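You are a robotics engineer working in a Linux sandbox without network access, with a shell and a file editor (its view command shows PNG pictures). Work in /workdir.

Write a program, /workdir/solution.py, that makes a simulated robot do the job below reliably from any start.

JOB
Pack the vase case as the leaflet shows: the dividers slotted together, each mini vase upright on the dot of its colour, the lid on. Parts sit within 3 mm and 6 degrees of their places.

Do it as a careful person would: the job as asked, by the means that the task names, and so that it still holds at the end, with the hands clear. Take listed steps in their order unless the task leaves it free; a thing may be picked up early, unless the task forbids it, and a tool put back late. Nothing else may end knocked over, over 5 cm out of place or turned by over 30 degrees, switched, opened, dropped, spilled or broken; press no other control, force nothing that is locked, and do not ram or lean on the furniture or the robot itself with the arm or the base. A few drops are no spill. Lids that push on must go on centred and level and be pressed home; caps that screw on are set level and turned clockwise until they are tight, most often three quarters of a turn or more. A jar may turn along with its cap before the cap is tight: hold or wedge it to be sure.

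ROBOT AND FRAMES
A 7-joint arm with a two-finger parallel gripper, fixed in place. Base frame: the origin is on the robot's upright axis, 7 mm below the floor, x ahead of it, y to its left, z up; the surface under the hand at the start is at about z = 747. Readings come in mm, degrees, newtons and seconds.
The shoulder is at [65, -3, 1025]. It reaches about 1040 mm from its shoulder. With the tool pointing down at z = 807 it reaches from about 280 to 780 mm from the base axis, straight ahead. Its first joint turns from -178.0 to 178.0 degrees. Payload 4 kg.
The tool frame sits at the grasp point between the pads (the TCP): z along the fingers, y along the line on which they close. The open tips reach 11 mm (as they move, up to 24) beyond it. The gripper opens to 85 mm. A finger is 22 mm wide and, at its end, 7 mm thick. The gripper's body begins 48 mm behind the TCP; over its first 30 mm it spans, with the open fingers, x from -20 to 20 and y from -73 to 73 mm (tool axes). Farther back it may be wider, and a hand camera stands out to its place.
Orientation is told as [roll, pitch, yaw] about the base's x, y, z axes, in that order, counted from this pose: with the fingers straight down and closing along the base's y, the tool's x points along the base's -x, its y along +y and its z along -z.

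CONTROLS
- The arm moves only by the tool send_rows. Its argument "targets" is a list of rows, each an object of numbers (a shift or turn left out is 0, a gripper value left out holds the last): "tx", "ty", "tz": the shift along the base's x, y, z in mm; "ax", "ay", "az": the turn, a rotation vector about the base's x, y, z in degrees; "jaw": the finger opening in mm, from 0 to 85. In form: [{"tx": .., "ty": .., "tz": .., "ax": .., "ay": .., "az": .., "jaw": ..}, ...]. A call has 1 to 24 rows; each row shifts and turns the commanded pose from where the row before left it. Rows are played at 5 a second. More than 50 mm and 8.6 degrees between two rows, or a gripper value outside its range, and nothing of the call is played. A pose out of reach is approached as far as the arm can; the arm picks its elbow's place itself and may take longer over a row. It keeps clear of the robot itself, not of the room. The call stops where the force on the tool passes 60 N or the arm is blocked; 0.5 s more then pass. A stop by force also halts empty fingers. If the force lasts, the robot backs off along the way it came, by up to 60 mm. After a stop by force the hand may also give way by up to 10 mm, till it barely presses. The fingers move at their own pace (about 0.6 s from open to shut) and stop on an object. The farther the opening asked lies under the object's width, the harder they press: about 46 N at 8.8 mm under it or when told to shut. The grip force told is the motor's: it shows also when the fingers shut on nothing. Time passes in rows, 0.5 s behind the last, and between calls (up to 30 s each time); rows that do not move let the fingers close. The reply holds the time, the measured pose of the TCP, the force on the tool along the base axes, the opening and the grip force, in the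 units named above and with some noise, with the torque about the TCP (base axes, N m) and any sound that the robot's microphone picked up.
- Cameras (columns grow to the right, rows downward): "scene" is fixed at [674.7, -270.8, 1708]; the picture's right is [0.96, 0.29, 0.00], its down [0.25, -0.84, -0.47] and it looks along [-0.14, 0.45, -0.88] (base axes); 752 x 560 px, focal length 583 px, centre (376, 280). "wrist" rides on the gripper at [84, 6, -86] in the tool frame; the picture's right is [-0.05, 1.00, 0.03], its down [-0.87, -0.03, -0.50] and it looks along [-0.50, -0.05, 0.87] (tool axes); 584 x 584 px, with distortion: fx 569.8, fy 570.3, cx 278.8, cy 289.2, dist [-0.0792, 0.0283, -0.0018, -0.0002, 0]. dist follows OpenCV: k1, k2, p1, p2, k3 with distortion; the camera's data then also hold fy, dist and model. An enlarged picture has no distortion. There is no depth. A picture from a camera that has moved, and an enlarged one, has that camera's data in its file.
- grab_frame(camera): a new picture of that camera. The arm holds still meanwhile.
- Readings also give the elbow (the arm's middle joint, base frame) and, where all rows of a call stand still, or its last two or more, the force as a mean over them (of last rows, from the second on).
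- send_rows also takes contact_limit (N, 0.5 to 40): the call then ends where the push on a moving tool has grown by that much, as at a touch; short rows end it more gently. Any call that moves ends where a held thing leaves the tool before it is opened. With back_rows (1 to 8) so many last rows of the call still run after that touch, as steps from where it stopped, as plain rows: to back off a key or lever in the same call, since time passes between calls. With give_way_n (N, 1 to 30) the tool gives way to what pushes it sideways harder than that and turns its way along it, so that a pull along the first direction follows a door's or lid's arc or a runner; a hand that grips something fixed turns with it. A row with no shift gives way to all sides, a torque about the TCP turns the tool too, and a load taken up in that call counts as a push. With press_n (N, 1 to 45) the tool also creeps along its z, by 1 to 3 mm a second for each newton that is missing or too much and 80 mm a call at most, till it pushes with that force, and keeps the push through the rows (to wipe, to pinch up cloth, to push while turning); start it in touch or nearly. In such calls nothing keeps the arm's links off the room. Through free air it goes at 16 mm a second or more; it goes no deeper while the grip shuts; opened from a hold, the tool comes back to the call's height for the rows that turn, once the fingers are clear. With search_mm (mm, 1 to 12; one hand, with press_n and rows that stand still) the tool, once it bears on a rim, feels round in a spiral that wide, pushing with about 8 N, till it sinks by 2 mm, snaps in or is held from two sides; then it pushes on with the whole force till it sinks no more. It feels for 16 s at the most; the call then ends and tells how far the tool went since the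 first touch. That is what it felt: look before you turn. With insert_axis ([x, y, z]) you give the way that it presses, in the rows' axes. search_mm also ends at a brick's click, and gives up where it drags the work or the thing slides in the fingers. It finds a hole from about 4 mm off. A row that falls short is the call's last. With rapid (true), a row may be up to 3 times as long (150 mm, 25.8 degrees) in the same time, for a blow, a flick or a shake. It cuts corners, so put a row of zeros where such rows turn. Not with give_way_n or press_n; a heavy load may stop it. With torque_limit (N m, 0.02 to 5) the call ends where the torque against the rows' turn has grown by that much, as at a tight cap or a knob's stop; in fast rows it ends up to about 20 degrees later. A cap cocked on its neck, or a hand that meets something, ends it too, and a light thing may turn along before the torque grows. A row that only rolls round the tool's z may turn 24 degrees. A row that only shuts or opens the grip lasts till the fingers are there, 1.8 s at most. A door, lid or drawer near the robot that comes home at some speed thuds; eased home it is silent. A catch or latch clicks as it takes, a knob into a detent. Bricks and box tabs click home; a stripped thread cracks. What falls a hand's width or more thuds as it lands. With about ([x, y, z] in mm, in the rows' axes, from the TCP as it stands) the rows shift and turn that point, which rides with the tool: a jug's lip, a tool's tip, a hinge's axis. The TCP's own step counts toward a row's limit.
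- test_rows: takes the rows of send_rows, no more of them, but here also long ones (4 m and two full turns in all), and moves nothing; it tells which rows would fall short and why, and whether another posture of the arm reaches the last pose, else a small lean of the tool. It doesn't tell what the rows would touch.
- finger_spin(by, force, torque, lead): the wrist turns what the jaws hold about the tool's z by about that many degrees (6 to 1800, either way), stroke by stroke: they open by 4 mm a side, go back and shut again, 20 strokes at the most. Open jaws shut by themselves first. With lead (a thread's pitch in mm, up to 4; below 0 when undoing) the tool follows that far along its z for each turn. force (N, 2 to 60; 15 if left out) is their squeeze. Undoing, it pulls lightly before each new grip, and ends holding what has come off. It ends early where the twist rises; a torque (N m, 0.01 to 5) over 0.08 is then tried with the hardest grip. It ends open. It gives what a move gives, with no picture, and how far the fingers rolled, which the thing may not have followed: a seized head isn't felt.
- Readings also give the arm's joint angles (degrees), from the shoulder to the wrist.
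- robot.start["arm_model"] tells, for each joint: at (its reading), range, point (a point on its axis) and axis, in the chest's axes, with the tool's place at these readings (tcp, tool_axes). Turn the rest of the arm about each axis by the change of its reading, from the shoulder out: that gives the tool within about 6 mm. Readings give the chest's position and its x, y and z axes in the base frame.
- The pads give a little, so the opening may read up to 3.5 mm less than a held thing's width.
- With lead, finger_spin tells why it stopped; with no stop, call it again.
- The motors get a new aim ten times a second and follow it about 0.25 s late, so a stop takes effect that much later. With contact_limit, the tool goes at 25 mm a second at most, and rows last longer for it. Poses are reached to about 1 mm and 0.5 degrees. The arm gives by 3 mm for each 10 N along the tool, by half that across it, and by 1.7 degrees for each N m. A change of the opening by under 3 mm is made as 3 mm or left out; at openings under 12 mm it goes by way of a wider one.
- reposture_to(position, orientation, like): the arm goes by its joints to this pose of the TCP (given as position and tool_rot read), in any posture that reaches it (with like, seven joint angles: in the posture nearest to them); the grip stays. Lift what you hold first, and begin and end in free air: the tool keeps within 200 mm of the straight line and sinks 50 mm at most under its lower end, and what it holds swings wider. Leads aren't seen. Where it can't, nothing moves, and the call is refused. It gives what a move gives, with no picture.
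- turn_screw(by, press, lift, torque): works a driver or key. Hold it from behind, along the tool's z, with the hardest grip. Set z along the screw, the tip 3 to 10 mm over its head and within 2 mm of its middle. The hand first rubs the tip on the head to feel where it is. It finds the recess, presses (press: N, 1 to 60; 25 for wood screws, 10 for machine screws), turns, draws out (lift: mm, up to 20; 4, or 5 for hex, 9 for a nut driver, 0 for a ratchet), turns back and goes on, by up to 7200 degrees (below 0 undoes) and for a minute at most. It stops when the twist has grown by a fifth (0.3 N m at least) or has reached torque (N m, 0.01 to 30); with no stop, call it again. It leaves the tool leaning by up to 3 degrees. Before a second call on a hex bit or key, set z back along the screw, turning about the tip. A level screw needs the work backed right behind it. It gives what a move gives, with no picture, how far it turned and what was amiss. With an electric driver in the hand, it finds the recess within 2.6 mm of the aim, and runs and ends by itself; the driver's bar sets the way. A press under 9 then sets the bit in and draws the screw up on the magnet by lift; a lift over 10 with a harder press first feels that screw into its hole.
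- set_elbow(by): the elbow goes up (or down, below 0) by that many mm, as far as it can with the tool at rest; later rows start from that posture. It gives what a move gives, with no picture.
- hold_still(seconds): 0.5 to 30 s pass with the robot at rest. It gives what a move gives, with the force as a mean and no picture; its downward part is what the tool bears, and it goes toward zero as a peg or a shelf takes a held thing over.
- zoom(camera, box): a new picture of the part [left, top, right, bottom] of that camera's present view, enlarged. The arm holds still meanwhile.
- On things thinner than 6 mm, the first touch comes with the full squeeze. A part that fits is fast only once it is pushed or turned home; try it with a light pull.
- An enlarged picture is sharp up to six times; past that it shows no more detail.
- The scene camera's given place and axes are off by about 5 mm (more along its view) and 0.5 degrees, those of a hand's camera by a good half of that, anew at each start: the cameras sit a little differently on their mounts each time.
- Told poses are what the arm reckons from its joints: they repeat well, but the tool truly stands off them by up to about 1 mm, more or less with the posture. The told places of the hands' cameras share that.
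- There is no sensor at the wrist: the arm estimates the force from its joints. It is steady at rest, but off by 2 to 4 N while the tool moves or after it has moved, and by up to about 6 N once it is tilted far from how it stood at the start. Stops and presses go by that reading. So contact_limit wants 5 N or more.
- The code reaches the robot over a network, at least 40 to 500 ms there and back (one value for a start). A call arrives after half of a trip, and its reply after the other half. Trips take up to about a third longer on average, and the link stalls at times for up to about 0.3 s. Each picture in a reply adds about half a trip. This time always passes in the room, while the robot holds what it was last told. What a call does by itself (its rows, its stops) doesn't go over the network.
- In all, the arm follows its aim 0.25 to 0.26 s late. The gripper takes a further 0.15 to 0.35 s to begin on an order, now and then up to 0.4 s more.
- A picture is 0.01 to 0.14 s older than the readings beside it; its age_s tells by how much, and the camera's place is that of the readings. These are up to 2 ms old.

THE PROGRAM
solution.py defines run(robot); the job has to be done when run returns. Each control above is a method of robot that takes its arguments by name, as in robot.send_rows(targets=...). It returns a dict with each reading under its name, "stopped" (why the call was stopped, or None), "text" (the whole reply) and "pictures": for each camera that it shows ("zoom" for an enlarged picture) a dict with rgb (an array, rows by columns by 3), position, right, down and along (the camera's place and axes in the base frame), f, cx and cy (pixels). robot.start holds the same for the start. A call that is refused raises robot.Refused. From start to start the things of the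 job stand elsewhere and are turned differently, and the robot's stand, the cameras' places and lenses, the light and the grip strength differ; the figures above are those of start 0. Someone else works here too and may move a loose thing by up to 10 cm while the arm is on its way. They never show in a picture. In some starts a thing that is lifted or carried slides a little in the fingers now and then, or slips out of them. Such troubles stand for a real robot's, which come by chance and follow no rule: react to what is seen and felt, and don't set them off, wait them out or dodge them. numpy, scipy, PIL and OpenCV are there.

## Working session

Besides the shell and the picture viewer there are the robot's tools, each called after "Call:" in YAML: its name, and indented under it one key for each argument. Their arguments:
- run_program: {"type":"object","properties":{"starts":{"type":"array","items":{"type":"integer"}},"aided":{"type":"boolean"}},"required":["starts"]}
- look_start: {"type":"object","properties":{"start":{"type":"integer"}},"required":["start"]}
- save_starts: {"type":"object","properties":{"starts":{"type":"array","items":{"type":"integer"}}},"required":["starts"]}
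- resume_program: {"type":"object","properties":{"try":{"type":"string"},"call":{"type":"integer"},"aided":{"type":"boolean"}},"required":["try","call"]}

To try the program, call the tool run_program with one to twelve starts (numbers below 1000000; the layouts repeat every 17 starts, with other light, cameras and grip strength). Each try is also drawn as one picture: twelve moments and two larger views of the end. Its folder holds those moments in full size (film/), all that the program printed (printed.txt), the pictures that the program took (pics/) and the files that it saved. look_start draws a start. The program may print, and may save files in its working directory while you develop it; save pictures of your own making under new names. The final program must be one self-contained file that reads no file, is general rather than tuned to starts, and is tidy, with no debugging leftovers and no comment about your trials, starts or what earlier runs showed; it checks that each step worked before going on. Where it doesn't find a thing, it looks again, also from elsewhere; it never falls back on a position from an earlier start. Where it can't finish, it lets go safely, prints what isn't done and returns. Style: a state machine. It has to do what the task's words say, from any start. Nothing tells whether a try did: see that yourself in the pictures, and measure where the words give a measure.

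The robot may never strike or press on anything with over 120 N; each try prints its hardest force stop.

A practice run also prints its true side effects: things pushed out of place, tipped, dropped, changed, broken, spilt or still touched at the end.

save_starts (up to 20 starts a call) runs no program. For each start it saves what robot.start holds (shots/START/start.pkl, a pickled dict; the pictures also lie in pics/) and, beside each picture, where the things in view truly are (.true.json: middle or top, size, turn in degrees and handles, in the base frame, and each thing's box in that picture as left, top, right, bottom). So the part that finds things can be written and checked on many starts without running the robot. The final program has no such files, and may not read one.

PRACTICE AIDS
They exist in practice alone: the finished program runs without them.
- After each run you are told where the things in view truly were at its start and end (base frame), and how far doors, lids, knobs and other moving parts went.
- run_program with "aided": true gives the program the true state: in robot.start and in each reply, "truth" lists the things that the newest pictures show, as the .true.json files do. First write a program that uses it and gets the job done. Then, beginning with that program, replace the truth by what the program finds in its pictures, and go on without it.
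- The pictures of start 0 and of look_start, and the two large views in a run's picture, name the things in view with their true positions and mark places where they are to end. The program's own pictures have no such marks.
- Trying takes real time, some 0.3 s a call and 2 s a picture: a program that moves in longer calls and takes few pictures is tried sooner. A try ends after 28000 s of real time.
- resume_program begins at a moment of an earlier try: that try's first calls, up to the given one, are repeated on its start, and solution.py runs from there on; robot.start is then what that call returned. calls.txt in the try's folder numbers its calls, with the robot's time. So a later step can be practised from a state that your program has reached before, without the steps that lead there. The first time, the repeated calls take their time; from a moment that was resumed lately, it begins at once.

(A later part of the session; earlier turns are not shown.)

```bash
cd /workdir && wc -l src/* && cat dev/build.sh && cat src/f_world.py
```

```text
  155 src/a_geometry.py
  187 src/b_arm.py
  176 src/c_shapes.py
  285 src/d_vision.py
  341 src/e_parts.py
  289 src/f_world.py
  142 src/g_plan.py
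  399 src/h_packer.py
 1974 total
#!/bin/bash
# dev/build.sh [final]
cd /workdir; cat src/*.py > solution.py; [ "$1" = final ] || cat dev/debug.py >> solution.py; python -c "import ast;ast.parse(open('solution.py').read())"
# ------------------------------------------------------------------- world

MAP_STEP = 5.0
ARM_RANGE = 1100.0
SEAT_DISTANCE, SEAT_ANGLE = 2.6, 5.3  # what the job allows, less the error of measuring


def blueness(view, points):
    """How much bluer than red the view shows the points; NaN for those outside it."""
    pixels = view.project(points)[0]
    red, green, blue = sample(view.rgb, pixels).transpose(2, 0, 1)
    return np.where(view.frames(pixels), np.log((blue + 0.04) / (red + 0.04)), np.nan)


class World:
    """What is known about the board and the things on it."""

    def __init__(self, level):
        self.level = level  # height of the board's top
        self.board, self.board_half = shift(Z * level), BOARD_SIZE / 2
        self.fixed, self.stands = [], []  # solids in the board's frame
        self.case = Case(1.0)
        self.parts = []
        self.held = None
        axis = np.arange(-ARM_RANGE, ARM_RANGE, MAP_STEP)
        self.grid = np.stack(np.meshgrid(axis, axis, level), axis=-1)[:, :, 0]
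        self.bare = np.zeros(self.grid.shape[:2], bool)

    def find_board(self, views):
        """The board is the blue patch of its size; its y axis points away from the robot."""
        self.grid[..., 2] = self.level
        blue = np.fmax.reduce([blueness(view, self.grid) for view in views])
        in_range = norm(self.grid[..., :2], axis=-1) < ARM_RANGE
        options = []
        for threshold in np.arange(-0.2, 0.9, 0.05):
            patches, count = ndimage.label(ndimage.binary_opening((blue > threshold) & in_range, iterations=2))
            if count:
                patch = patches == np.bincount(patches.ravel())[1:].argmax() + 1
                middle, size, yaw = cv2.minAreaRect(self.grid[patch][:, :2].astype(np.float32))
                misfit = abs(np.sort(size)[::-1] - BOARD_SIZE * self.case.shape.scale).sum()
                pose = shift([*middle, self.level]) @ turn(Z * (yaw + 90 * (size[0] < size[1])))
                options.append((misfit, misfit - 0.02 * patch.sum(), pose, patch))
        options = [option for option in options if option[0] < 120]
        if not options:
            return False
        _, _, pose, self.bare = min(options, key=lambda option: option[1])
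        self.board = pose @ turn(Z * 180 * (pose[:3, 1] @ place_of(pose) < 0))
        self.board_half = BOARD_SIZE * self.case.shape.scale / 2
        self.fixed = self.furniture()
        return True

    def find_stands(self, views):
        """The stands are the narrow strips of wood on the board."""
        grid = np.stack(np.meshgrid(*(np.arange(8 - half, half - 8, 1.5) for half in self.board_half), STAND_HEIGHT), axis=-1)[:, :, 0]
        blue = np.array([blueness(view, apply(self.board, grid)) for view in views])
        blue -= np.nanmedian(blue)
        wood = ndimage.binary_opening((blue < -0.62).sum(axis=0) > (blue > -0.3).sum(axis=0))
        patches, count = ndimage.label(ndimage.binary_closing(wood, iterations=2))
        strips = [cv2.minAreaRect(grid[patches == number + 1][:, :2].astype(np.float32)) for number in range(count)]
        self.stands = [prism(cv2.boxPoints(strip), 0, STAND_HEIGHT) for strip in strips if 2 < min(strip[1]) < 24 < max(strip[1])]

    def unpack_kit(self, view, pose, scale):
        """Lists the parts in the leaflet's order, with their seats in the case."""
        self.level = self.board[2, 3] = pose[2, 3]
        self.case = Case(scale)
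        self.case.pose, self.case.missing = pose, False
        table = self.case.colour_table(view, pose, self)
        self.case.colours = [VASE_ORDER[column] for column in linear_sum_assignment(-table)[1]]
        floor = shift(Z * FLOOR * scale)
        self.parts = [Divider("long divider", scale, floor, crosswise=False)]
        self.parts += [Divider(f"{which} short divider", scale, floor @ shift(X * x * scale) @ turn(Z * 90), crosswise=True)
                       for which, x in (("first", -CELL / 2), ("second", CELL / 2))]
        self.parts += [Vase(colour, scale, shift(CELLS[self.case.colours.index(colour)] * scale)) for colour in VASE_ORDER]
        self.parts += [Lid(scale, shift(Z * LEDGE * scale))]

    def on_table(self, points):
        return (abs(apply(inverse(self.board), points)[..., :2]) < self.board_half + [220, 100]).all(axis=-1)

    def off_brink(self, frame):
        """How far a frame on the board is from standing just short of an edge, with its x pointing over it."""
        local = inverse(self.board) @ frame
        inside = self.board_half - abs(place_of(local)[:2])
        askew = np.degrees(np.arccos(np.minimum(abs(local[:2, 0]), 1)))
        return (abs(inside - 11) + 0.5 * askew).min() if inside.min() > 5 else math.inf

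    def in_case(self, point):
        if not self.parts:
            return False
        return (abs(apply(inverse(self.case.pose), point)[:2]) < INSIDE * self.case.shape.scale).all()

    def over_case(self, part):
        """Whether a part was last in the case or over it."""
        return part.pose is not None and self.in_case(part.shape.centre(part.pose))

    def grounds(self, part, point):
        """The heights at which a part may stand at this point, the likelier first."""
        if part is not self.case and self.in_case(point):
            return [self.case.pose[2, 3] + FLOOR * self.case.shape.scale]
        beyond = (abs(apply(inverse(self.board), point)[:2]) - self.board_half).max()
        return [z for z, there in ((self.level, beyond < 10), (self.level - BOARD_THICKNESS, beyond > -10)) if there]

    def mark_height(self, colour):
        """The height at which a cell shows its colour: that of its dot, or of its vase."""
        packed = any(part.packed and part.name.startswith(colour) for part in self.parts)
        return self.level + FLOOR + 42 * packed

    def seat_of(self, part):
        return self.case.pose @ part.seat

    def off_seat(self, part):
        """How far a part is beside its seat, above it, and askew."""
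        seat = part.shape.twin_near(self.seat_of(part), part.pose)
        offset = place_of(part.pose) - place_of(seat)
        return norm(offset[:2]), offset[2], gap(seat, part.pose)[1]

    def seated(self, part):
        aside, above, askew = self.off_seat(part)
        return math.hypot(aside, above) < SEAT_DISTANCE and askew < SEAT_ANGLE

    def nearly_seated(self, part):
        """Whether a part can be set right without being taken out."""
        return not part.missing and (np.array(self.off_seat(part)) < [4, part.hover - 6, 18]).all()

    def loose(self):
        return [part for part in self.parts if not part.packed]

    def things(self, *but):
        return [part for part in [self.case, *self.parts] if not part.missing and part not in (*but, self.held)]

    def blockers(self, part):
        return [(solid, other.pose) for other in self.things(part) for solid in other.shape.opaque]

    def put(self, part, pose):
        """Notes where a part is; what is packed goes with the case."""
        if part is self.case:
            for other in self.parts:
                if other.packed:
                    other.pose = pose @ inverse(part.pose) @ other.pose
        part.pose, part.missing = pose, False

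    def settled(self, view, part, sighting):
        """A part that seems to stand upright on the ground is fitted as doing so."""
        for level in self.grounds(part, place_of(sighting.pose)):
            if lean_of(sighting.pose) < 5 and abs(sighting.pose[2, 3] - level) < 4.5:
                foot = view.on_level(view.project(place_of(sighting.pose))[0], level)
                guess = part.standing(foot, heading(sighting.pose[:3, 0]))
                upright = fit([view], part.shape, guess, FLAT_ON_BOARD, 3, self.blockers(part))
                if upright.support > sighting.support - 0.08:
                    return upright
        return sighting

    def taken(self, part, pose):
        """Whether another thing is known to be where this sighting puts the part."""
        inner = apply(pose, part.shape.middle + 0.8 * (part.shape.corners - part.shape.middle))
        for other in self.things(part):
            local = apply(inverse(other.pose), inner)
            if np.mean(np.min([solid.distance(local) for solid in other.shape.solids], axis=0) < 1.5) > 0.5:
                return True
        return False

    def discover(self, view, part):
        """Searches a whole view for a part. Returns whether it is there."""
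        for sighting in part.sightings(view, self):
            if sighting.support < part.needed - 0.25:
                continue
            before = part.pose, part.missing
            self.put(part, sighting.pose)
            sighting = part.refit(view, self) if self.parts else sighting
            if sighting.support > part.needed and sighting.shown > 0.45 and not self.taken(part, sighting.pose):
                self.put(part, sighting.pose)
                return True
            self.put(part, before[0])
            part.missing = before[1]
        return False

    def discover_in_space(self, views, part, near):
        """Searches views of one place from several sides for a part in any attitude. Returns whether it is there."""
        sightings = part.sightings_in_space(views, self, near)
        if part.pose is not None:
            sightings.append(fit(views, part.any_light, part.pose, ANYHOW, 4, self.blockers(part)))
        for sighting in sorted(sightings, key=lambda sighting: -sighting.merit - 8 * sighting.pose[2, 2]):
            if sighting.support > part.needed_in_space and sighting.shown > 0.3 and not self.taken(part, sighting.pose):
                part.shape = part.any_light
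                self.put(part, self.grounded(part, sighting.pose))
                return True
        return False

    def grounded(self, part, pose):
        """The pose, set flat on the ground if it nearly is."""
        centre = part.shape.centre(pose)
        for (up, doubt), level in itertools.product(part.ups, self.grounds(part, centre)):
            tilt = swing(pose[:3, :3] @ up, Z)
            resting = part.shape.resting(turn(tilt) @ attitude_of(pose), centre * [1, 1, 0] + Z * level)
            if norm(tilt) < doubt and norm(part.shape.centre(resting) - centre) < 2.5:
                return resting
        return pose

    def locate(self, view, part, least_shown=0.4):
        """Finds a part in a view, where it was or elsewhere. Returns whether it is there."""
        if part.pose is not None:
            sighting = part.refit(view, self)
            unmoved = not part.missing and max(gap(sighting.pose, part.pose)) < 2
            if sighting.support > part.needed + (-0.05 if unmoved else 0.1) and sighting.shown > least_shown:
                self.put(part, sighting.pose)
                return True
        return self.discover(view, part)

    def confirm(self, view, part):
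        """As locate, but a view in which the part's place is hidden does not speak against it."""
        return part.refit(view, self).shown < 0.25 or self.locate(view, part, least_shown=0.2)

    def measure_seated(self, view, part):
        """Finds a part in or near its seat. Returns whether the view shows it there."""
        seat, blockers = part.shape.twin_near(self.seat_of(part), part.pose), self.blockers(part)
        seated = best_of(fit([view], part.seated_shape, seat, part.seat_play, span, blockers, axes=seat) for span in (3, 8))
        if seated.support < part.needed - 0.1:
            return False
        free = fit([view], part.seated_shape, seated.pose, part.seat_play + [0, 0, 4, 0, 1, 0], 3, blockers, axes=seat)
        self.put(part, free.pose if free.pose[2, 3] > seat[2, 3] + SEAT_DISTANCE else seated.pose)
        return True

    def review(self, view, but=None):
        """Notices loose things that are no longer where they were."""
        for part in self.things(but):
            if not part.packed and view.shows(apply(part.pose, part.shape.corners)).mean() > 0.8:
                sighting = part.refit(view, self)
                if sighting.shown > 0.7 and sighting.support < part.needed - 0.2:
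                    part.missing = not self.discover(view, part)

    def furniture(self):
        """Board, table, and the slope that the leaflet may fill behind the board."""
        x, y = self.board_half
        slope = [(side * 900, y + back, z) for side in (-1, 1) for back, z in ((5, -9), (200, 265), (400, 265), (400, -9))]
        return [Solid(box((-x, x), (-y, y), (-100, 0))), Solid(slope),
                Solid(box((-x - 400, x + 400), (-y - 90, y + 600), (-100, -BOARD_THICKNESS)))]

    def clearance(self, points, *but):
        """How near the points come to the furniture or to a thing."""
        local = apply(inverse(self.board), points)
        nearest = min((solid.distance(local).min() for solid in self.fixed + self.stands), default=local[:, 2].min())
        for part in self.things(*but):
            berth = 1 if part.packed else part.berth
            near = points[norm(points - part.shape.centre(part.pose), axis=1) < part.shape.radius + berth * max(nearest, 0)]
            if len(near):
                local = apply(inverse(part.pose), near)
                nearest = min(nearest, *(solid.distance(local).min() / berth for solid in part.shape.solids))
        return nearest

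    def free_places(self, part, count=3):
        """Roomy places on the bare board, at an easy reach, where a part can be put down."""
        room = ndimage.distance_transform_edt(ndimage.binary_closing(self.bare)) * MAP_STEP
        points, room = self.grid[room > 35], room[room > 35] + 25
        for other in self.things(part):
            local = apply(inverse(other.pose), points + Z * 3)
            room = np.min([room, *(solid.distance(local) for solid in other.shape.solids)], axis=0)
        worth = np.minimum(room, 110) - 0.5 * np.maximum(abs(norm(points[:, :2], axis=1) - 590) - 70, 0)
        places = []
        for point in points[room > part.shape.radius][np.argsort(-worth[room > part.shape.radius])]:
            if len(places) < count and all(norm(point - place) > 70 for place in places):
                places.append(point * [1, 1, 0] + Z * self.level)
        return places


def calibrate(shots, case):
    """Solves for the wrist camera's offset on its mount, the case's pose and the kit's scale.

    `shots` are (view, sighting) pairs of the empty case from several sides.
    Also returns the worst view's error in mm.
    """
    lines = []
    for view, sighting in shots:
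        on_dots = sighting.match.hits(sighting.pose) & (sighting.match.owners == 0)
        twin = inverse(case.shape.twin_near(sighting.pose, case.pose)) @ sighting.pose
        lines.append((view.told, apply(twin, sighting.match.points[on_dots]) / case.shape.scale,
                      sighting.match.planes[on_dots] @ view.pose[:3, :3]))

    def unpack(x):
        return displacement(x[:6]), case.pose @ displacement(x[6:12]), 1 + x[12] / 100

    def misses(x):
        correction, pose, scale = unpack(x)
        return [(apply(inverse(told @ correction) @ pose, points * scale) * planes).sum(axis=1)
                for told, points, planes in lines]

    doubt = np.array([8, 8, 8, 1, 1, 1, 100, 100, 100, 0.3, 0.3, 100, 10])
    x = least_squares(lambda x: np.concatenate([*misses(x), x / doubt]), np.zeros(13), loss="soft_l1", f_scale=0.5).x
    return *unpack(x), max(math.sqrt(np.mean(miss ** 2)) for miss in misses(x))
```

```bash
cd /workdir && cat dev/t25.py && cat dev/rp.py && cat dev/ed.py
```

```text
"""stands + board outline on recorded overviews"""
from rp import *
def world(R):
    W=World(R.level); W.case=Case(R.k); ns=[n for n in R.pics if 'wrist' in R.calls[n-1][2]['pictures']][:3]; V=[R.view(n) for n in ns]
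    W.ok=W.find_board(V); W.find_stands(V); return W,V
if __name__=='__main__':
  for R in runs('011_ 013_ 020_ 021_ 022_'):
    W,V=world(R); b=[t for c in [R.start]+[c[2] for c in R.calls] if isinstance(c,dict) for t in c.get('truth') or [] if 'board' in t['name']]
    e=(W.board[:3,:3].T@(place_of(W.board)-b[0]['centre']))[:2].round(),round((heading(W.board[:,0])-b[0]['yaw']+90)%180-90,1) if b else ''
    S=sorted((round(r[0][0]),round(r[0][1]),*sorted(map(round,r[1]))) for r in (cv2.minAreaRect(s.corners[:,:2].astype(np.float32)) for s in W.stands))
    print(R.d.split('start')[1],'' if W.ok else 'NOBOARD',*e,' '.join(f"{x},{y}:{b}x{a}" for x,y,a,b in S))
from tv import *
import re,os
class Run:
    def __init__(s,d):
        s.d=d=sorted(glob.glob(f'/workdir/runs/{d}'))[-1]; s.start,s.calls=pickle.load(open(d+'/calls.pkl','rb'))
        fs=[f for f in sorted(glob.glob(d+'/pics/*.png'),key=lambda f:int(os.path.basename(f).split('_')[0])) if '/000_' not in f]
        s.pics=[i+1 for i,c in enumerate(s.calls) if c[0] in('grab_frame','zoom')]; s.files=dict(zip(s.pics,fs))
        s.log=open(d+'/log.txt').read(); m=re.findall(r'CAL \[(.*?)\] \[(.*?)\] \[(.*?)\].*?float64\((.*?)\)',s.log)
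        s.C=displacement(np.array((m[-1][0]+' '+m[-1][1]).split(),float)) if m else np.eye(4); s.k=float(m[-1][3]) if m else 1.; s.level=float(m[-1][2].split()[2]) if m else 756.
        p=dict(s.start['pictures']['wrist'],rgb=np.zeros((584,584,3),np.uint8)); s.mount=inverse(s.tool(s.start))@View(p).told
        s.fits=pickle.load(open(d+'/fits.pkl','rb')) if os.path.exists(d+'/fits.pkl') else []
    def tool(s,r):
        P=shift(r['position']); P[:3,:3]=Rotation.from_euler('xyz',r['tool_rot'],degrees=True).as_matrix()@DOWN[:3,:3]; return P
    def pic(s,n):
        (c,p),=s.calls[n-1][2]['pictures'].items(); return c,dict(p,rgb=cv2.imread(s.files[n])[...,::-1].copy())
    def view(s,n):
        c,p=s.pic(n); v=View(p,s.C if c=='wrist' else np.eye(4)); r=s.calls[n-1][2]; v.truth=r.get('truth'); r=next((c[2] for c in s.calls[:n][::-1] if 'gripper_width' in c[2]),s.start); v.tool=v.told@inverse(s.mount) if c=='wrist' else s.tool(r)
        v.hand=[(h,v.tool) for h in hand_solids(r['gripper_width'])[:6]]; return v
    def shape(s,name):
        k=s.k
        return case_shape(k) if name=='case' else lid_shape(k) if name=='lid' else vase_shape(k,name.split()[0]) if 'vase' in name else Divider(name,k,None,'short' in name).shape
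    def show(s,sel,out='/workdir/v/a.jpg',cols=4,size=380):
        ims=[]
        for f in s.fits:
            if sel(f):
                v=s.view(f['n']); sh=s.shape(f['name']); m=Match([v],sh,f['pose'],1,[]); im=crop(v,Sighting(f['pose'],0,0,0,m),size=size)
                cv2.putText(im,f"#{f['n']} {f['who']} {f['sup']:.2f}",(4,14),0,.5,(0,255,255),1); ims.append(im)
        if out: mont(ims,out,cols)
        return ims
def tname(t):
    n=t['name']; return 'case' if n=='vase case' else 'lid' if 'lid' in n else n.replace(' mini','') if ('mini' in n or 'divider' in n) else None
def truth_things(R,v,cache={}):
    out=[]
    for t in v.truth:
        n=tname(t)
        if n and t['tilt']<5:
            if (R.d,n) not in cache: cache[R.d,n]=R.shape(n)
            sh=cache[R.d,n]; out.append((n,sh,shift(t['centre'])@turn(Z*t['yaw'])@shift(-sh.middle)))
    return out
def mkpart(R,name):
    k=R.k; return Case(k) if name=='case' else Lid(k,None) if name=='lid' else Vase(name.split()[0],k,None) if 'vase' in name else Divider(name,k,None,'short' in name)
def runs(pat): return [Run(os.path.basename(d)) for p in pat.split() for d in sorted(glob.glob(f'/workdir/runs/{p}*'))]
def sub(f,a,b,n=1):
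    import glob; f=glob.glob(f'/workdir/src/{f}_*.py')[0] if len(f)==1 else f
    s=open(f).read(); assert a in s,(f,a); open(f,'w').write(s.replace(a,b,n))
def cut(f,a,b,new):
    import glob; f=glob.glob(f'/workdir/src/{f}_*.py')[0] if len(f)==1 else f
    s=open(f).read(); i=s.index(a); j=s.index(b,i+1) if b else len(s); open(f,'w').write(s[:i]+new+s[j:])
```

```bash
cd /workdir && cat src/g_plan.py src/h_packer.py | cut -c1-220 | head -c 29500
```

```text
# ---------------------------------------------------------------- planning

STANDOFF = 50.0  # length of the straight approach to a part
TRAVEL_HEIGHT = 78.0  # of the lowest point of hand and load, over the board
GOOD_ENOUGH = 10.0  # a strain so low that it is not worth looking for less


@functools.lru_cache(maxsize=None)
def hand_points(opening):
    spacings = [3, 6, 10] * 2 + [16] * 5
    return np.vstack([solid.skin(spacing) for solid, spacing in zip(hand_solids(opening), spacings)])


def ranked(options):
    """The possible ones of some (cost, thing) pairs, the cheapest first."""
    return sorted((option for option in options if option[0] < math.inf), key=lambda option: option[0])


def cheapest(options, surcharge):
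    """The (cost, thing) pair, of ranked ones, that is about the cheapest with its surcharge."""
    best = math.inf, None
    for cost, thing in options:
        if cost + GOOD_ENOUGH < best[0]:
            best = min(best, (cost + surcharge(thing), thing), key=lambda option: option[0])
    return best


@dataclass
class Plan:
    grasp: Grasp
    goal: np.ndarray  # where the part is to go
    final: bool  # whether that is its seat, or a place at which to take it anew


class Planner:
    """Chooses grasps, viewpoints and routes that the arm reaches without touching anything."""

    def __init__(self, arm, world):
        self.arm, self.world = arm, world

    def room(self, pose, opening, *but):
        return self.world.clearance(apply(pose, hand_points(round(opening))), *but)

    def strain(self, pose, opening, part, least_room=0.8):
        """What it costs to work on a part at a tool pose; infinite where the arm cannot."""
        lean = angle_between(pose[:3, 2], -Z)
        way = [pose @ shift(-Z * share * STANDOFF) for share in (0, 0.3, 1)]
        if lean > 80 or not all(map(self.arm.reaches, way)):
            return math.inf
        room = math.inf
        for step in way:
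            room = min(room, self.room(step, opening, part))
            if room < least_room:
                return math.inf
        *_, roll, wrist, twist = abs(self.arm.posture(pose))
        awkward = 0.05 * twist + max(twist - 120, 0) + 3 * max(roll - 95, 0) + 5 * max(24 - wrist, 0)
        stretched = not self.arm.reaches(shift(Z * 50) @ way[-1])
        return 60 / np.clip(room, 0.5, 8) + awkward + 0.02 * lean ** 2 + 25 * stretched

    def taking(self, part, grasp, pose):
        return self.strain(grasp.at(pose), grasp.opened, part)

    def leaving(self, part, grasp, pose):
        return self.strain(pose @ grasp.tool, grasp.loose, part)

    def choose(self, part):
        """The best way to take a part to its seat or, failing that, nearer to it; None if there is no room."""
        holds = ranked((grasp.cost + self.taking(part, grasp, part.pose), grasp) for grasp in part.grasps)
        if holds and self.world.nearly_seated(part):
            return Plan(holds[0][1], part.pose, final=True)
        return self.deliver(part, holds, direct=part is self.world.loose()[0])

    def deliver(self, part, holds, direct):
        """The best plan for any of these (cost, grasp) pairs. Stopovers are priced back from the seat."""
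        places = [(0, self.world.seat_of(part))] if direct else []
        for stage, stopovers in enumerate([*part.stopovers(self.world), []]):
            goals = [(cost, pose @ twin) for cost, pose in places for twin in part.shape.symmetries]
            _, pair = cheapest(ranked((a + b, (grasp, goal)) for a, grasp in holds for b, goal in goals),
                               lambda pair: self.leaving(part, *pair))
            if pair:
                return Plan(*pair, final=stage == 0)
            onward = ranked((grasp.cost + (cheapest(goals, lambda goal: self.leaving(part, grasp, goal))[0] if goals else 0), grasp)
                            for grasp in part.grasps if holds and stopovers)
            places = ranked((cheapest(onward, lambda grasp: self.taking(part, grasp, pose))[0], pose) for pose in stopovers)
        return None

    def strokes(self, part, frame, flat):
        """All pushes of a divider that lies flat in a frame: where each takes the frame, and the tool's way."""
        outline = apply(flat, part.shape.skin) * [0.95, 0.8, 0] + Z * 4
        least_room = min(self.world.clearance(apply(frame, outline), part) - 0.1, 0)
        for tool, step in part.pushes:
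            moved, way = frame, [frame @ inverse(step) @ tool, frame @ tool]
            if self.strain(shift(Z * 4) @ way[0], 0, part) == math.inf:
                continue
            while len(way) < 20:
                moved = moved @ step
                way = way + [moved @ tool]
                if (self.world.off_brink(moved) == math.inf or not self.arm.reaches(shift(Z * STANDOFF) @ way[-1])
                        or self.world.clearance(apply(moved, outline), part) < least_room
                        or self.room(shift(Z * 4) @ way[-1], 0, part) < 0.8):
                    break
                yield moved, way

    def shove(self, part):
        """The tool's way for the first of a few pushes that bring an end of a fallen divider out over the board's edge."""
        flat = part.shape.resting(turn(X * 90), 0 * X)
        frame = shift(part.shape.centre(part.pose) * [1, 1, 0] + Z * self.world.level) @ turn(Z * heading(part.pose[:3, 0]))
        queue, visited, order = [(0, 0, 0, frame, None)], [], itertools.count(1)
        while queue and len(visited) < 60:
            _, _, spent, frame, first = heapq.heappop(queue)
            if first and self.world.off_brink(frame) < 14:
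                if any(self.taking(part, grasp, frame @ flat) < math.inf for grasp in part.grasps):
                    return first
            if all(max(gap(frame, other)) > 22 for other in visited):
                visited.append(frame)
                for moved, way in self.strokes(part, frame, flat):
                    cost = spent + 25 + len(way)
                    heapq.heappush(queue, (cost + 2 * self.world.off_brink(moved), next(order), cost, moved, first or way))
        raise Trouble(f"the {part.name} cannot be pushed to an edge")

    def viewpoint(self, mount, target, distance, side, slant):
        """The tool pose nearest to one that shows the target from that side and slant."""
        bearing = heading(target - self.arm.shoulder)
        changes = itertools.product((0, 60, 120), range(-160, 181, 20), range(-70, 31, 10))
        for farther, around, over in sorted(changes, key=lambda c: 0.4 * c[0] + 0.3 * abs(c[1]) + abs(c[2])):
            pose = (shift(target) @ turn(Z * (bearing + side + around)) @ turn(Y * (slant + over)) @ turn(Z * 90)
                    @ DOWN @ shift(-Z * (distance + farther)) @ turn(X * -7) @ inverse(mount))
            if self.arm.reaches(pose) and self.room(pose, WIDE_OPEN) > 30:
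                return pose
        raise Trouble("there is no viewpoint in reach")

    def route(self, goal, points):
        """Corners of a way up, across and down that keeps the points of hand and load clear."""
        start = self.arm.aim
        for height in self.world.level + TRAVEL_HEIGHT + np.arange(0, 250, 25):
            up, over = (self.arm.drawn_in(shift(Z * max(height - apply(pose, points)[:, 2].min(), 0)) @ pose)
                        for pose in (start, goal))
            if all(self.world.clearance(apply(pose, points)) > 12 for pose in self.arm.line(up, over, 30)):
                return [up, up, over, over, goal]
        raise Trouble("there is no free way")


# ----------------------------------------------------------- state machine

MAX_SETBACKS = 20  # for each part, and for the survey
MAX_JAMS = 3  # setbacks in one hold, after which the part is put down and taken anew
# Where the camera aims beside the case, and from what distance, side and slant.
CALIBRATION_VIEWS = (((0, 0, 0), 220, -110, 25), ((0, 0, 0), 300, -50, 40), ((90, 0, 0), 330, 0, 20),
                     ((-90, 0, 0), 330, 0, 20), ((0, 0, 0), 200, 0, 0), ((0, 90, 0), 330, 0, 20),
                     ((0, -90, 0), 330, 0, 20), ((0, 0, 0), 215, 50, 38), ((0, 0, 0), 220, 110, 20))
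STUDY_VIEWS = ((-90, 25), (0, 35), (90, 25), (0, 0))  # side and slant


class State(Enum):
    SURVEY = auto()
    CALIBRATE = auto()
    CHOOSE = auto()
    FIND = auto()
    GRASP = auto()
    PUSH = auto()
    CARRY = auto()
    SEAT = auto()
    RELEASE = auto()
    CHECK = auto()
    RECOVER = auto()
    GIVE_UP = auto()
    DONE = auto()


class Packer:
    """Each state is a method of its name that returns the next state, or raises Trouble."""

    def __init__(self, robot):
        self.robot = robot
        self.arm = Arm(robot)
        self.world = World(TABLE_HEIGHT + BOARD_THICKNESS)
        self.planner = Planner(self.arm, self.world)
        self.mount = inverse(self.arm.pose) @ View(robot.start["pictures"]["wrist"]).told
        self.correction = np.eye(4)
        self.overview = []
        self.part, self.plan = None, None
        self.studied = False  # whether the part's pose is known from several sides
        self.in_hand = None  # the held part in the tool frame
        self.setbacks, self.jams = collections.Counter(), 0

    def run(self):
        state = State.SURVEY
        while state is not State.DONE:
            if self.setbacks[self.part] >= MAX_SETBACKS + 2 * MAX_JAMS * bool(self.world.held):
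                state = State.GIVE_UP
            try:
                state = getattr(self, state.name.lower())()
            except (Trouble, self.robot.Refused) as trouble:
                print(f"{state.name}: {trouble}")
                self.setbacks[self.part] += 1
                state = State.RECOVER

    # Moving and looking

    def travel(self, goal):
        points = hand_points(round(self.arm.jaw))
        if self.world.held:
            points = np.vstack([points, apply(self.in_hand, self.part.shape.skin)])
        nearby = max(gap(self.arm.aim, goal)) < 12
        self.arm.move(*([goal] if nearby else self.planner.route(goal, points)), stride=25 if self.world.held else 45)

    def look(self):
        view = View(self.robot.grab_frame(camera="wrist")["pictures"]["wrist"], self.correction)
        self.arm.pose = view.told @ inverse(self.mount)
        view.hand = [(solid, self.arm.pose) for solid in hand_solids(self.arm.opening)[:6]]
        if self.world.held:
            self.watch_load(view)
        return view

    def look_at(self, target, distance, side, slant):
        self.travel(self.planner.viewpoint(self.mount, target, distance, side, slant))
        return self.look()

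    def watch_load(self, view):
        """Measures how the part sits in the fingers."""
        part, tool = self.part, self.arm.pose
        squash = 1 - self.arm.opening / self.plan.grasp.width
        sighting = part.refit_held(view, tool, self.in_hand, squash, self.world.blockers(part))
        if sighting.support > part.needed - 0.15:
            self.in_hand = inverse(tool) @ sighting.pose
        part.pose = tool @ self.in_hand
        view.hand += [(solid, part.pose) for solid in part.shape.opaque]

    def stations(self):
        return [apply(self.world.board, X * share * self.world.board_half[0]) for share in (-0.8, 0, 0.8)]

    def sweep(self, side=0):
        """Overlapping views of the whole board and its surroundings."""
        return (self.look_at(station, 500, side, 10) for station in self.stations())

    def search(self, part):
        """Looks for a part where it was, around there, and then everywhere, from changing sides."""
        for side in (0, 70, -70):
            nearby = [] if part.pose is None else [place_of(part.pose) * [1, 1, 0] + Z * self.world.level]
            for view in itertools.chain((self.look_at(spot, 400, side, 20) for spot in nearby), self.sweep(side)):
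                self.world.review(view, but=part)
                if self.world.locate(view, part):
                    return
        part.missing = True
        raise Trouble(f"the {part.name} is not to be seen")

    def take_stock(self, views, but=None):
        """Finds all loose things; the dividers last, for the lid's edges resemble them."""
        loose = [part for part in self.world.loose() if part is not but]
        for part in sorted(loose, key=lambda part: isinstance(part, Divider)):
            any(self.world.locate(view, part) for view in views)

    def inspect(self, part, around=0):
        """Takes a close look at a part, after searching for it if need be."""
        for change in (around, around + 60):
            if part.missing:
                self.search(part)
            target = part.shape.centre(part.pose)
            side = part.best_side(heading(target - self.arm.shoulder)) + change
            view = self.look_at(target, 190 + 1.4 * part.shape.radius, side, part.best_slant)
            self.world.review(view, but=part)
            if self.world.locate(view, part):
                return view
            part.missing = True
        raise Trouble(f"the {part.name} is not clear to see")

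    def study(self, part, places):
        """Looks at each place from all round, for a part that may have fallen. Returns whether it was found."""
        for place in places:
            near = place * [1, 1, 0] + Z * (self.world.level + 20)
            views = [self.look_at(near, 230 + part.shape.radius + 60 * (len(places) > 1), *wish) for wish in STUDY_VIEWS]
            self.world.review(views[-1], but=part)
            self.world.find_stands(self.overview + views)
            if self.world.discover_in_space(views, part, near):
                return True
        return False

    # States

    def survey(self):
        """Finds the board, looking around for it if need be, and the case on the board."""
        views = []
        for bearing in (0, 35, 70, -35, -70, None):
            views.append(View(self.robot.grab_frame(camera="scene")["pictures"]["scene"]))
            if self.world.find_board(views):
                break
            if bearing is None:
                raise Trouble("the board is not to be seen")
            views.append(self.look_at(apply(turn(Z * bearing), [600, 0, TABLE_HEIGHT]), 550, 0, 10))
        self.overview = list(self.sweep(side=30 * (self.setbacks[None] % 3)))
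        if not any(self.world.discover(view, self.world.case) for view in self.overview):
            raise Trouble("the case is not to be seen")
        return State.CALIBRATE

    def calibrate(self):
        """Views the case from all round, to learn its size and height and how the camera sits."""
        world, shots = self.world, []
        for beside, *wish in CALIBRATION_VIEWS:
            view = self.look_at(place_of(world.case.pose) + beside, *wish)
            for rough in world.case.sightings(view, world)[:1]:
                sighting = fit([view], world.case.shape, rough.pose, UNSURE, 3)
                if sighting.support > world.case.needed:
                    shots.append((view, sighting))
        if len(shots) < 6:
            raise Trouble("the case is not clear to see")
        correction, pose, scale, error = calibrate(shots, world.case)
        if error > 0.8:
            raise Trouble("the views of the case do not agree")
        self.correction = correction
        for view in [*self.overview, shots[0][0]]:
            view.pose = view.told @ correction
        world.unpack_kit(shots[0][0], pose, scale)
        world.find_board(self.overview)
        world.find_stands(self.overview)
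        self.take_stock(self.overview)
        return State.CHOOSE

    def choose(self):
        """The next part of the leaflet, unless a later one has fallen into the case."""
        world, loose = self.world, self.world.loose()
        fallen = [part for part in loose if world.over_case(part) and not world.nearly_seated(part)]
        self.part = next(iter(fallen[::-1] + loose), None)
        return State.FIND if self.part else State.DONE

    def find(self):
        """Looks at the part; after a setback from all round, and after repeated ones at everything."""
        world, part, setbacks = self.world, self.part, self.setbacks[self.part]
        places = [part.shape.centre(part.pose)] if world.over_case(part) or setbacks and part.pose is not None else []
        if setbacks % 3 == 2:
            self.inspect(world.case)
            self.take_stock(list(self.sweep()), but=part)
            places += self.stations()
        self.studied = self.study(part, places) or world.nearly_seated(part)
        if not self.studied:
            self.inspect(part)
        self.arm.raise_elbow()
        return State.GRASP

    def grasp(self):
        arm, world, part = self.arm, self.world, self.part
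        self.plan = self.planner.choose(part)
        if not self.plan:
            if isinstance(part, Divider):
                return State.PUSH
            raise Trouble(f"the hand has no room to take the {part.name}")
        grasp, planned = self.plan.grasp, part.pose
        arm.jaw = grasp.opened
        self.travel(grasp.at(planned) @ shift(-Z * STANDOFF))
        if self.studied:
            world.review(self.look())
        else:
            part.missing = not world.confirm(self.look(), part)
        if part.missing or max(gap(part.pose, planned)) > 8:
            part.distrust(grasp, 10)
            raise Trouble(f"the {part.name} is no longer where it was")
        tool = grasp.at(part.pose)
        arm.move(tool @ shift(-Z * (STANDOFF - 5)))
        if arm.feel(tool, stride=3) and gap(arm.pose, tool)[0] > 2:
            part.distrust(grasp, 100)
            raise Trouble(f"the fingers met something on their way to the {part.name}")
        if arm.strength > grasp.bears:
            arm.close_lightly(grasp.width)
        else:
            arm.set_jaw(grasp.shut)
        if not arm.holds(grasp.width):
            part.distrust(grasp, 30)
            raise Trouble(f"the fingers missed the {part.name}")
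        world.held, self.in_hand, self.jams = part, inverse(grasp.tool), 0
        if world.nearly_seated(part):
            return State.SEAT
        arm.move(shift(Z * 20) @ arm.aim, stride=5)
        return State.CARRY

    def push(self):
        """A fallen divider cannot be pinched off the board, so it is pushed to the board's edge."""
        arm, part = self.arm, self.part
        way = self.planner.shove(part)
        arm.jaw = 0
        self.travel(shift(Z * STANDOFF) @ way[0])
        arm.feel(shift(-Z * 3) @ way[0], stride=2)
        ground = arm.pose[2, 3] - way[0][2, 3]
        if ground > 2:
            raise Trouble(f"the fingers met something beside the {part.name}")
        arm.play([shift(Z * (ground - 1)) @ tool for tool in way], contact_limit=14)
        part.pose = shift(-Z * ground) @ arm.pose @ inverse(way[1]) @ part.pose
        arm.move(shift(unit(place_of(way[-2]) - place_of(way[-1])) * 3) @ arm.aim, shift(Z * STANDOFF) @ arm.aim, stride=8)
        self.setbacks[part] += 1
        return State.FIND

    def goal(self):
        """The tool pose that puts the held part where it is to go."""
        if self.plan.final:
            self.plan.goal = self.part.shape.twin_near(self.world.seat_of(self.part), self.plan.goal)
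        return self.plan.goal @ inverse(self.in_hand)

    def height(self):
        """How far the held part is above its goal."""
        return (self.arm.pose @ self.in_hand)[2, 3] - self.plan.goal[2, 3]

    def sight_goal(self, view):
        """Finds the case in the view. Returns how far aside and askew the held part is."""
        case = self.world.case
        if self.plan.final and not self.world.confirm(view, case):
            case.missing = True
            raise Trouble("the case is no longer where it was")
        self.goal()
        offset = place_of(self.part.pose) - place_of(self.plan.goal)
        return norm(offset[:2]), gap(self.part.pose, self.plan.goal)[1]

    def gauge_divider(self):
        """Holds the divider's tip in front of a dot, where it shows clearly, to see whether it has slid."""
        case, part = self.world.case, self.part
        for _ in range(3):
            tool = shift(Z * part.hover) @ self.goal()
            eye, tip = place_of(tool @ self.mount @ self.correction), apply(tool, part.tip(self.in_hand))
            dots = apply(case.pose, CELLS * case.shape.scale)
            ways = dots - (eye + (tip - eye) * (dots[0, 2] - eye[2]) / (tip[2] - eye[2]))
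            nearest, before = norm(ways, axis=1).argmin(), case.pose
            self.travel(shift(ways[nearest]) @ tool)
            view = self.look()
            self.sight_goal(view)
            if max(gap(case.pose, before)) < 3:
                slide = part.slide(view, self.arm.pose, self.in_hand, case.colours[nearest])
                self.in_hand = shift(X * slide) @ self.in_hand
                if abs(slide) < 4:
                    return
        raise Trouble(f"the {part.name} does not keep still in the fingers")

    def carry(self):
        """Brings the part over its goal, and looks until part and case are in line."""
        part = self.part
        if self.world.case.missing:
            self.inspect(self.world.case)
        for _ in range(5):
            if not self.workable():
                self.replan()
            if isinstance(part, Divider) and self.plan.final:
                self.gauge_divider()
            self.travel(shift(Z * part.hover) @ self.goal())
            if max(self.sight_goal(self.look())) < 3 and self.workable():
                return State.SEAT
        raise Trouble(f"the {part.name} does not come to rest over its place")

    def workable(self):
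        """Whether the goal is still worth trying, and the hand has room there the way the part now sits in it."""
        if self.plan.final and self.jams >= MAX_JAMS:
            return False
        return self.planner.strain(self.goal(), self.plan.grasp.width, self.part, least_room=-1) < math.inf

    def replan(self):
        grasp = replace(self.plan.grasp, tool=inverse(self.in_hand))
        plan = self.planner.deliver(self.part, [(0, grasp)], direct=self.plan.final and self.jams < MAX_JAMS)
        if not plan:
            raise Trouble(f"the hand has no room to put down the {self.part.name}")
        self.plan = plan

    def seat(self):
        """Lowers the part. Where it lands on an edge, it is rubbed till it drops in."""
        arm, part = self.arm, self.part
        for _ in range(3):
            goal = self.goal()
            arm.move(shift(Z * min(self.height() + 2, part.hover - 4)) @ goal, stride=2)
            arm.feel(shift(-Z) @ goal, stride=1.5)
            if self.height() > part.entered:
                self.rub(1 + 0.3 * min(self.setbacks[part], 6))
                arm.feel(shift(-Z) @ goal, stride=1.5)
            if not self.plan.final:
                return State.RELEASE
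            if self.height() > part.entered:
                raise Trouble(f"the {part.name} does not go down")
            aside, askew = self.sight_goal(self.look())
            if aside < part.tolerance and askew < 3.5:
                if part.press:
                    arm.feel(shift(-Z * 8) @ arm.aim, limit=part.press, stride=0.7)
                return State.RELEASE
        raise Trouble(f"the {part.name} does not line up with its place")

    def rub(self, width):
        touching = shift(Z * (self.height() - 1.2)) @ self.plan.goal
        self.arm.play([touching @ displacement(width * step) @ inverse(self.in_hand) for step in self.part.rubbing()])

    def release(self):
        arm, part = self.arm, self.part
        part.pose, part.packed, self.world.held = arm.pose @ self.in_hand, self.plan.final, None
        self.setbacks[part] += not self.plan.final
        arm.play([shift(Z * (arm.pose[2, 3] - arm.aim[2, 3] - 0.3)) @ arm.aim])
        arm.set_jaw(self.plan.grasp.loose)
        arm.move(arm.aim @ shift(-Z * STANDOFF), stride=8)
        return State.CHECK

    def check(self):
        """Looks over what is packed; at parts in doubt from two more sides."""
        world, part = self.world, self.part
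        doubtful = [other for other in ([part] if isinstance(part, Lid) else world.parts) if other.packed]
        measured = collections.Counter()
        for around in (0, 70, -70):
            if doubtful:
                view = self.inspect(world.case, around)
                seen = [other for other in doubtful if world.measure_seated(view, other)]
                measured.update(seen)
                doubtful = [other for other in doubtful if other not in seen or not world.seated(other)]
        wrong = [other for other in doubtful if measured[other] > 1 or isinstance(other, type(part))]
        for other in wrong:
            other.packed, other.missing = False, not measured[other]
        world.case.fill([other for other in world.parts if other.packed and isinstance(other, Vase)])
        if wrong:
            raise Trouble(f"the {wrong[0].name} does not sit right")
        return State.CHOOSE

    def recover(self):
        """Backs off, with the part if it is still in the fingers."""
        arm, world, part = self.arm, self.world, self.part
        arm.set_jaw(arm.jaw)
        if world.held and not arm.holds(self.plan.grasp.width):
            part.pose, part.missing, world.held = arm.pose @ self.in_hand, True, None
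            part.packed = world.over_case(part)
        if self.plan and not world.held:
            arm.set_jaw(max(arm.jaw, self.plan.grasp.loose))
        arm.move(arm.drawn_in(shift(Z * 30) @ arm.aim if world.held else arm.aim @ shift(-Z * 30)), stride=8)
        if world.held:
            self.jams += 1
            return State.CARRY
        if part and part.packed:
            return State.CHECK
        return State.CHOOSE if world.parts else State.SURVEY

    def give_up(self):
        """Sets down what is in the fingers, takes the hand away, and tells what is not done."""
        arm = self.arm
        with contextlib.suppress(Trouble, self.robot.Refused):
            if self.world.held:
                arm.feel(shift(Z * (self.world.level - arm.aim[2, 3])) @ arm.aim, stride=2)
                self.plan.final = False
                self.release()
            arm.move(arm.drawn_in(shift(Z * 80) @ arm.aim), stride=15)
        print("Not done:", ", ".join(part.name for part in self.world.loose()) or "the survey or the last check")
        return State.DONE


def run(robot):
    Packer(robot).run()
```

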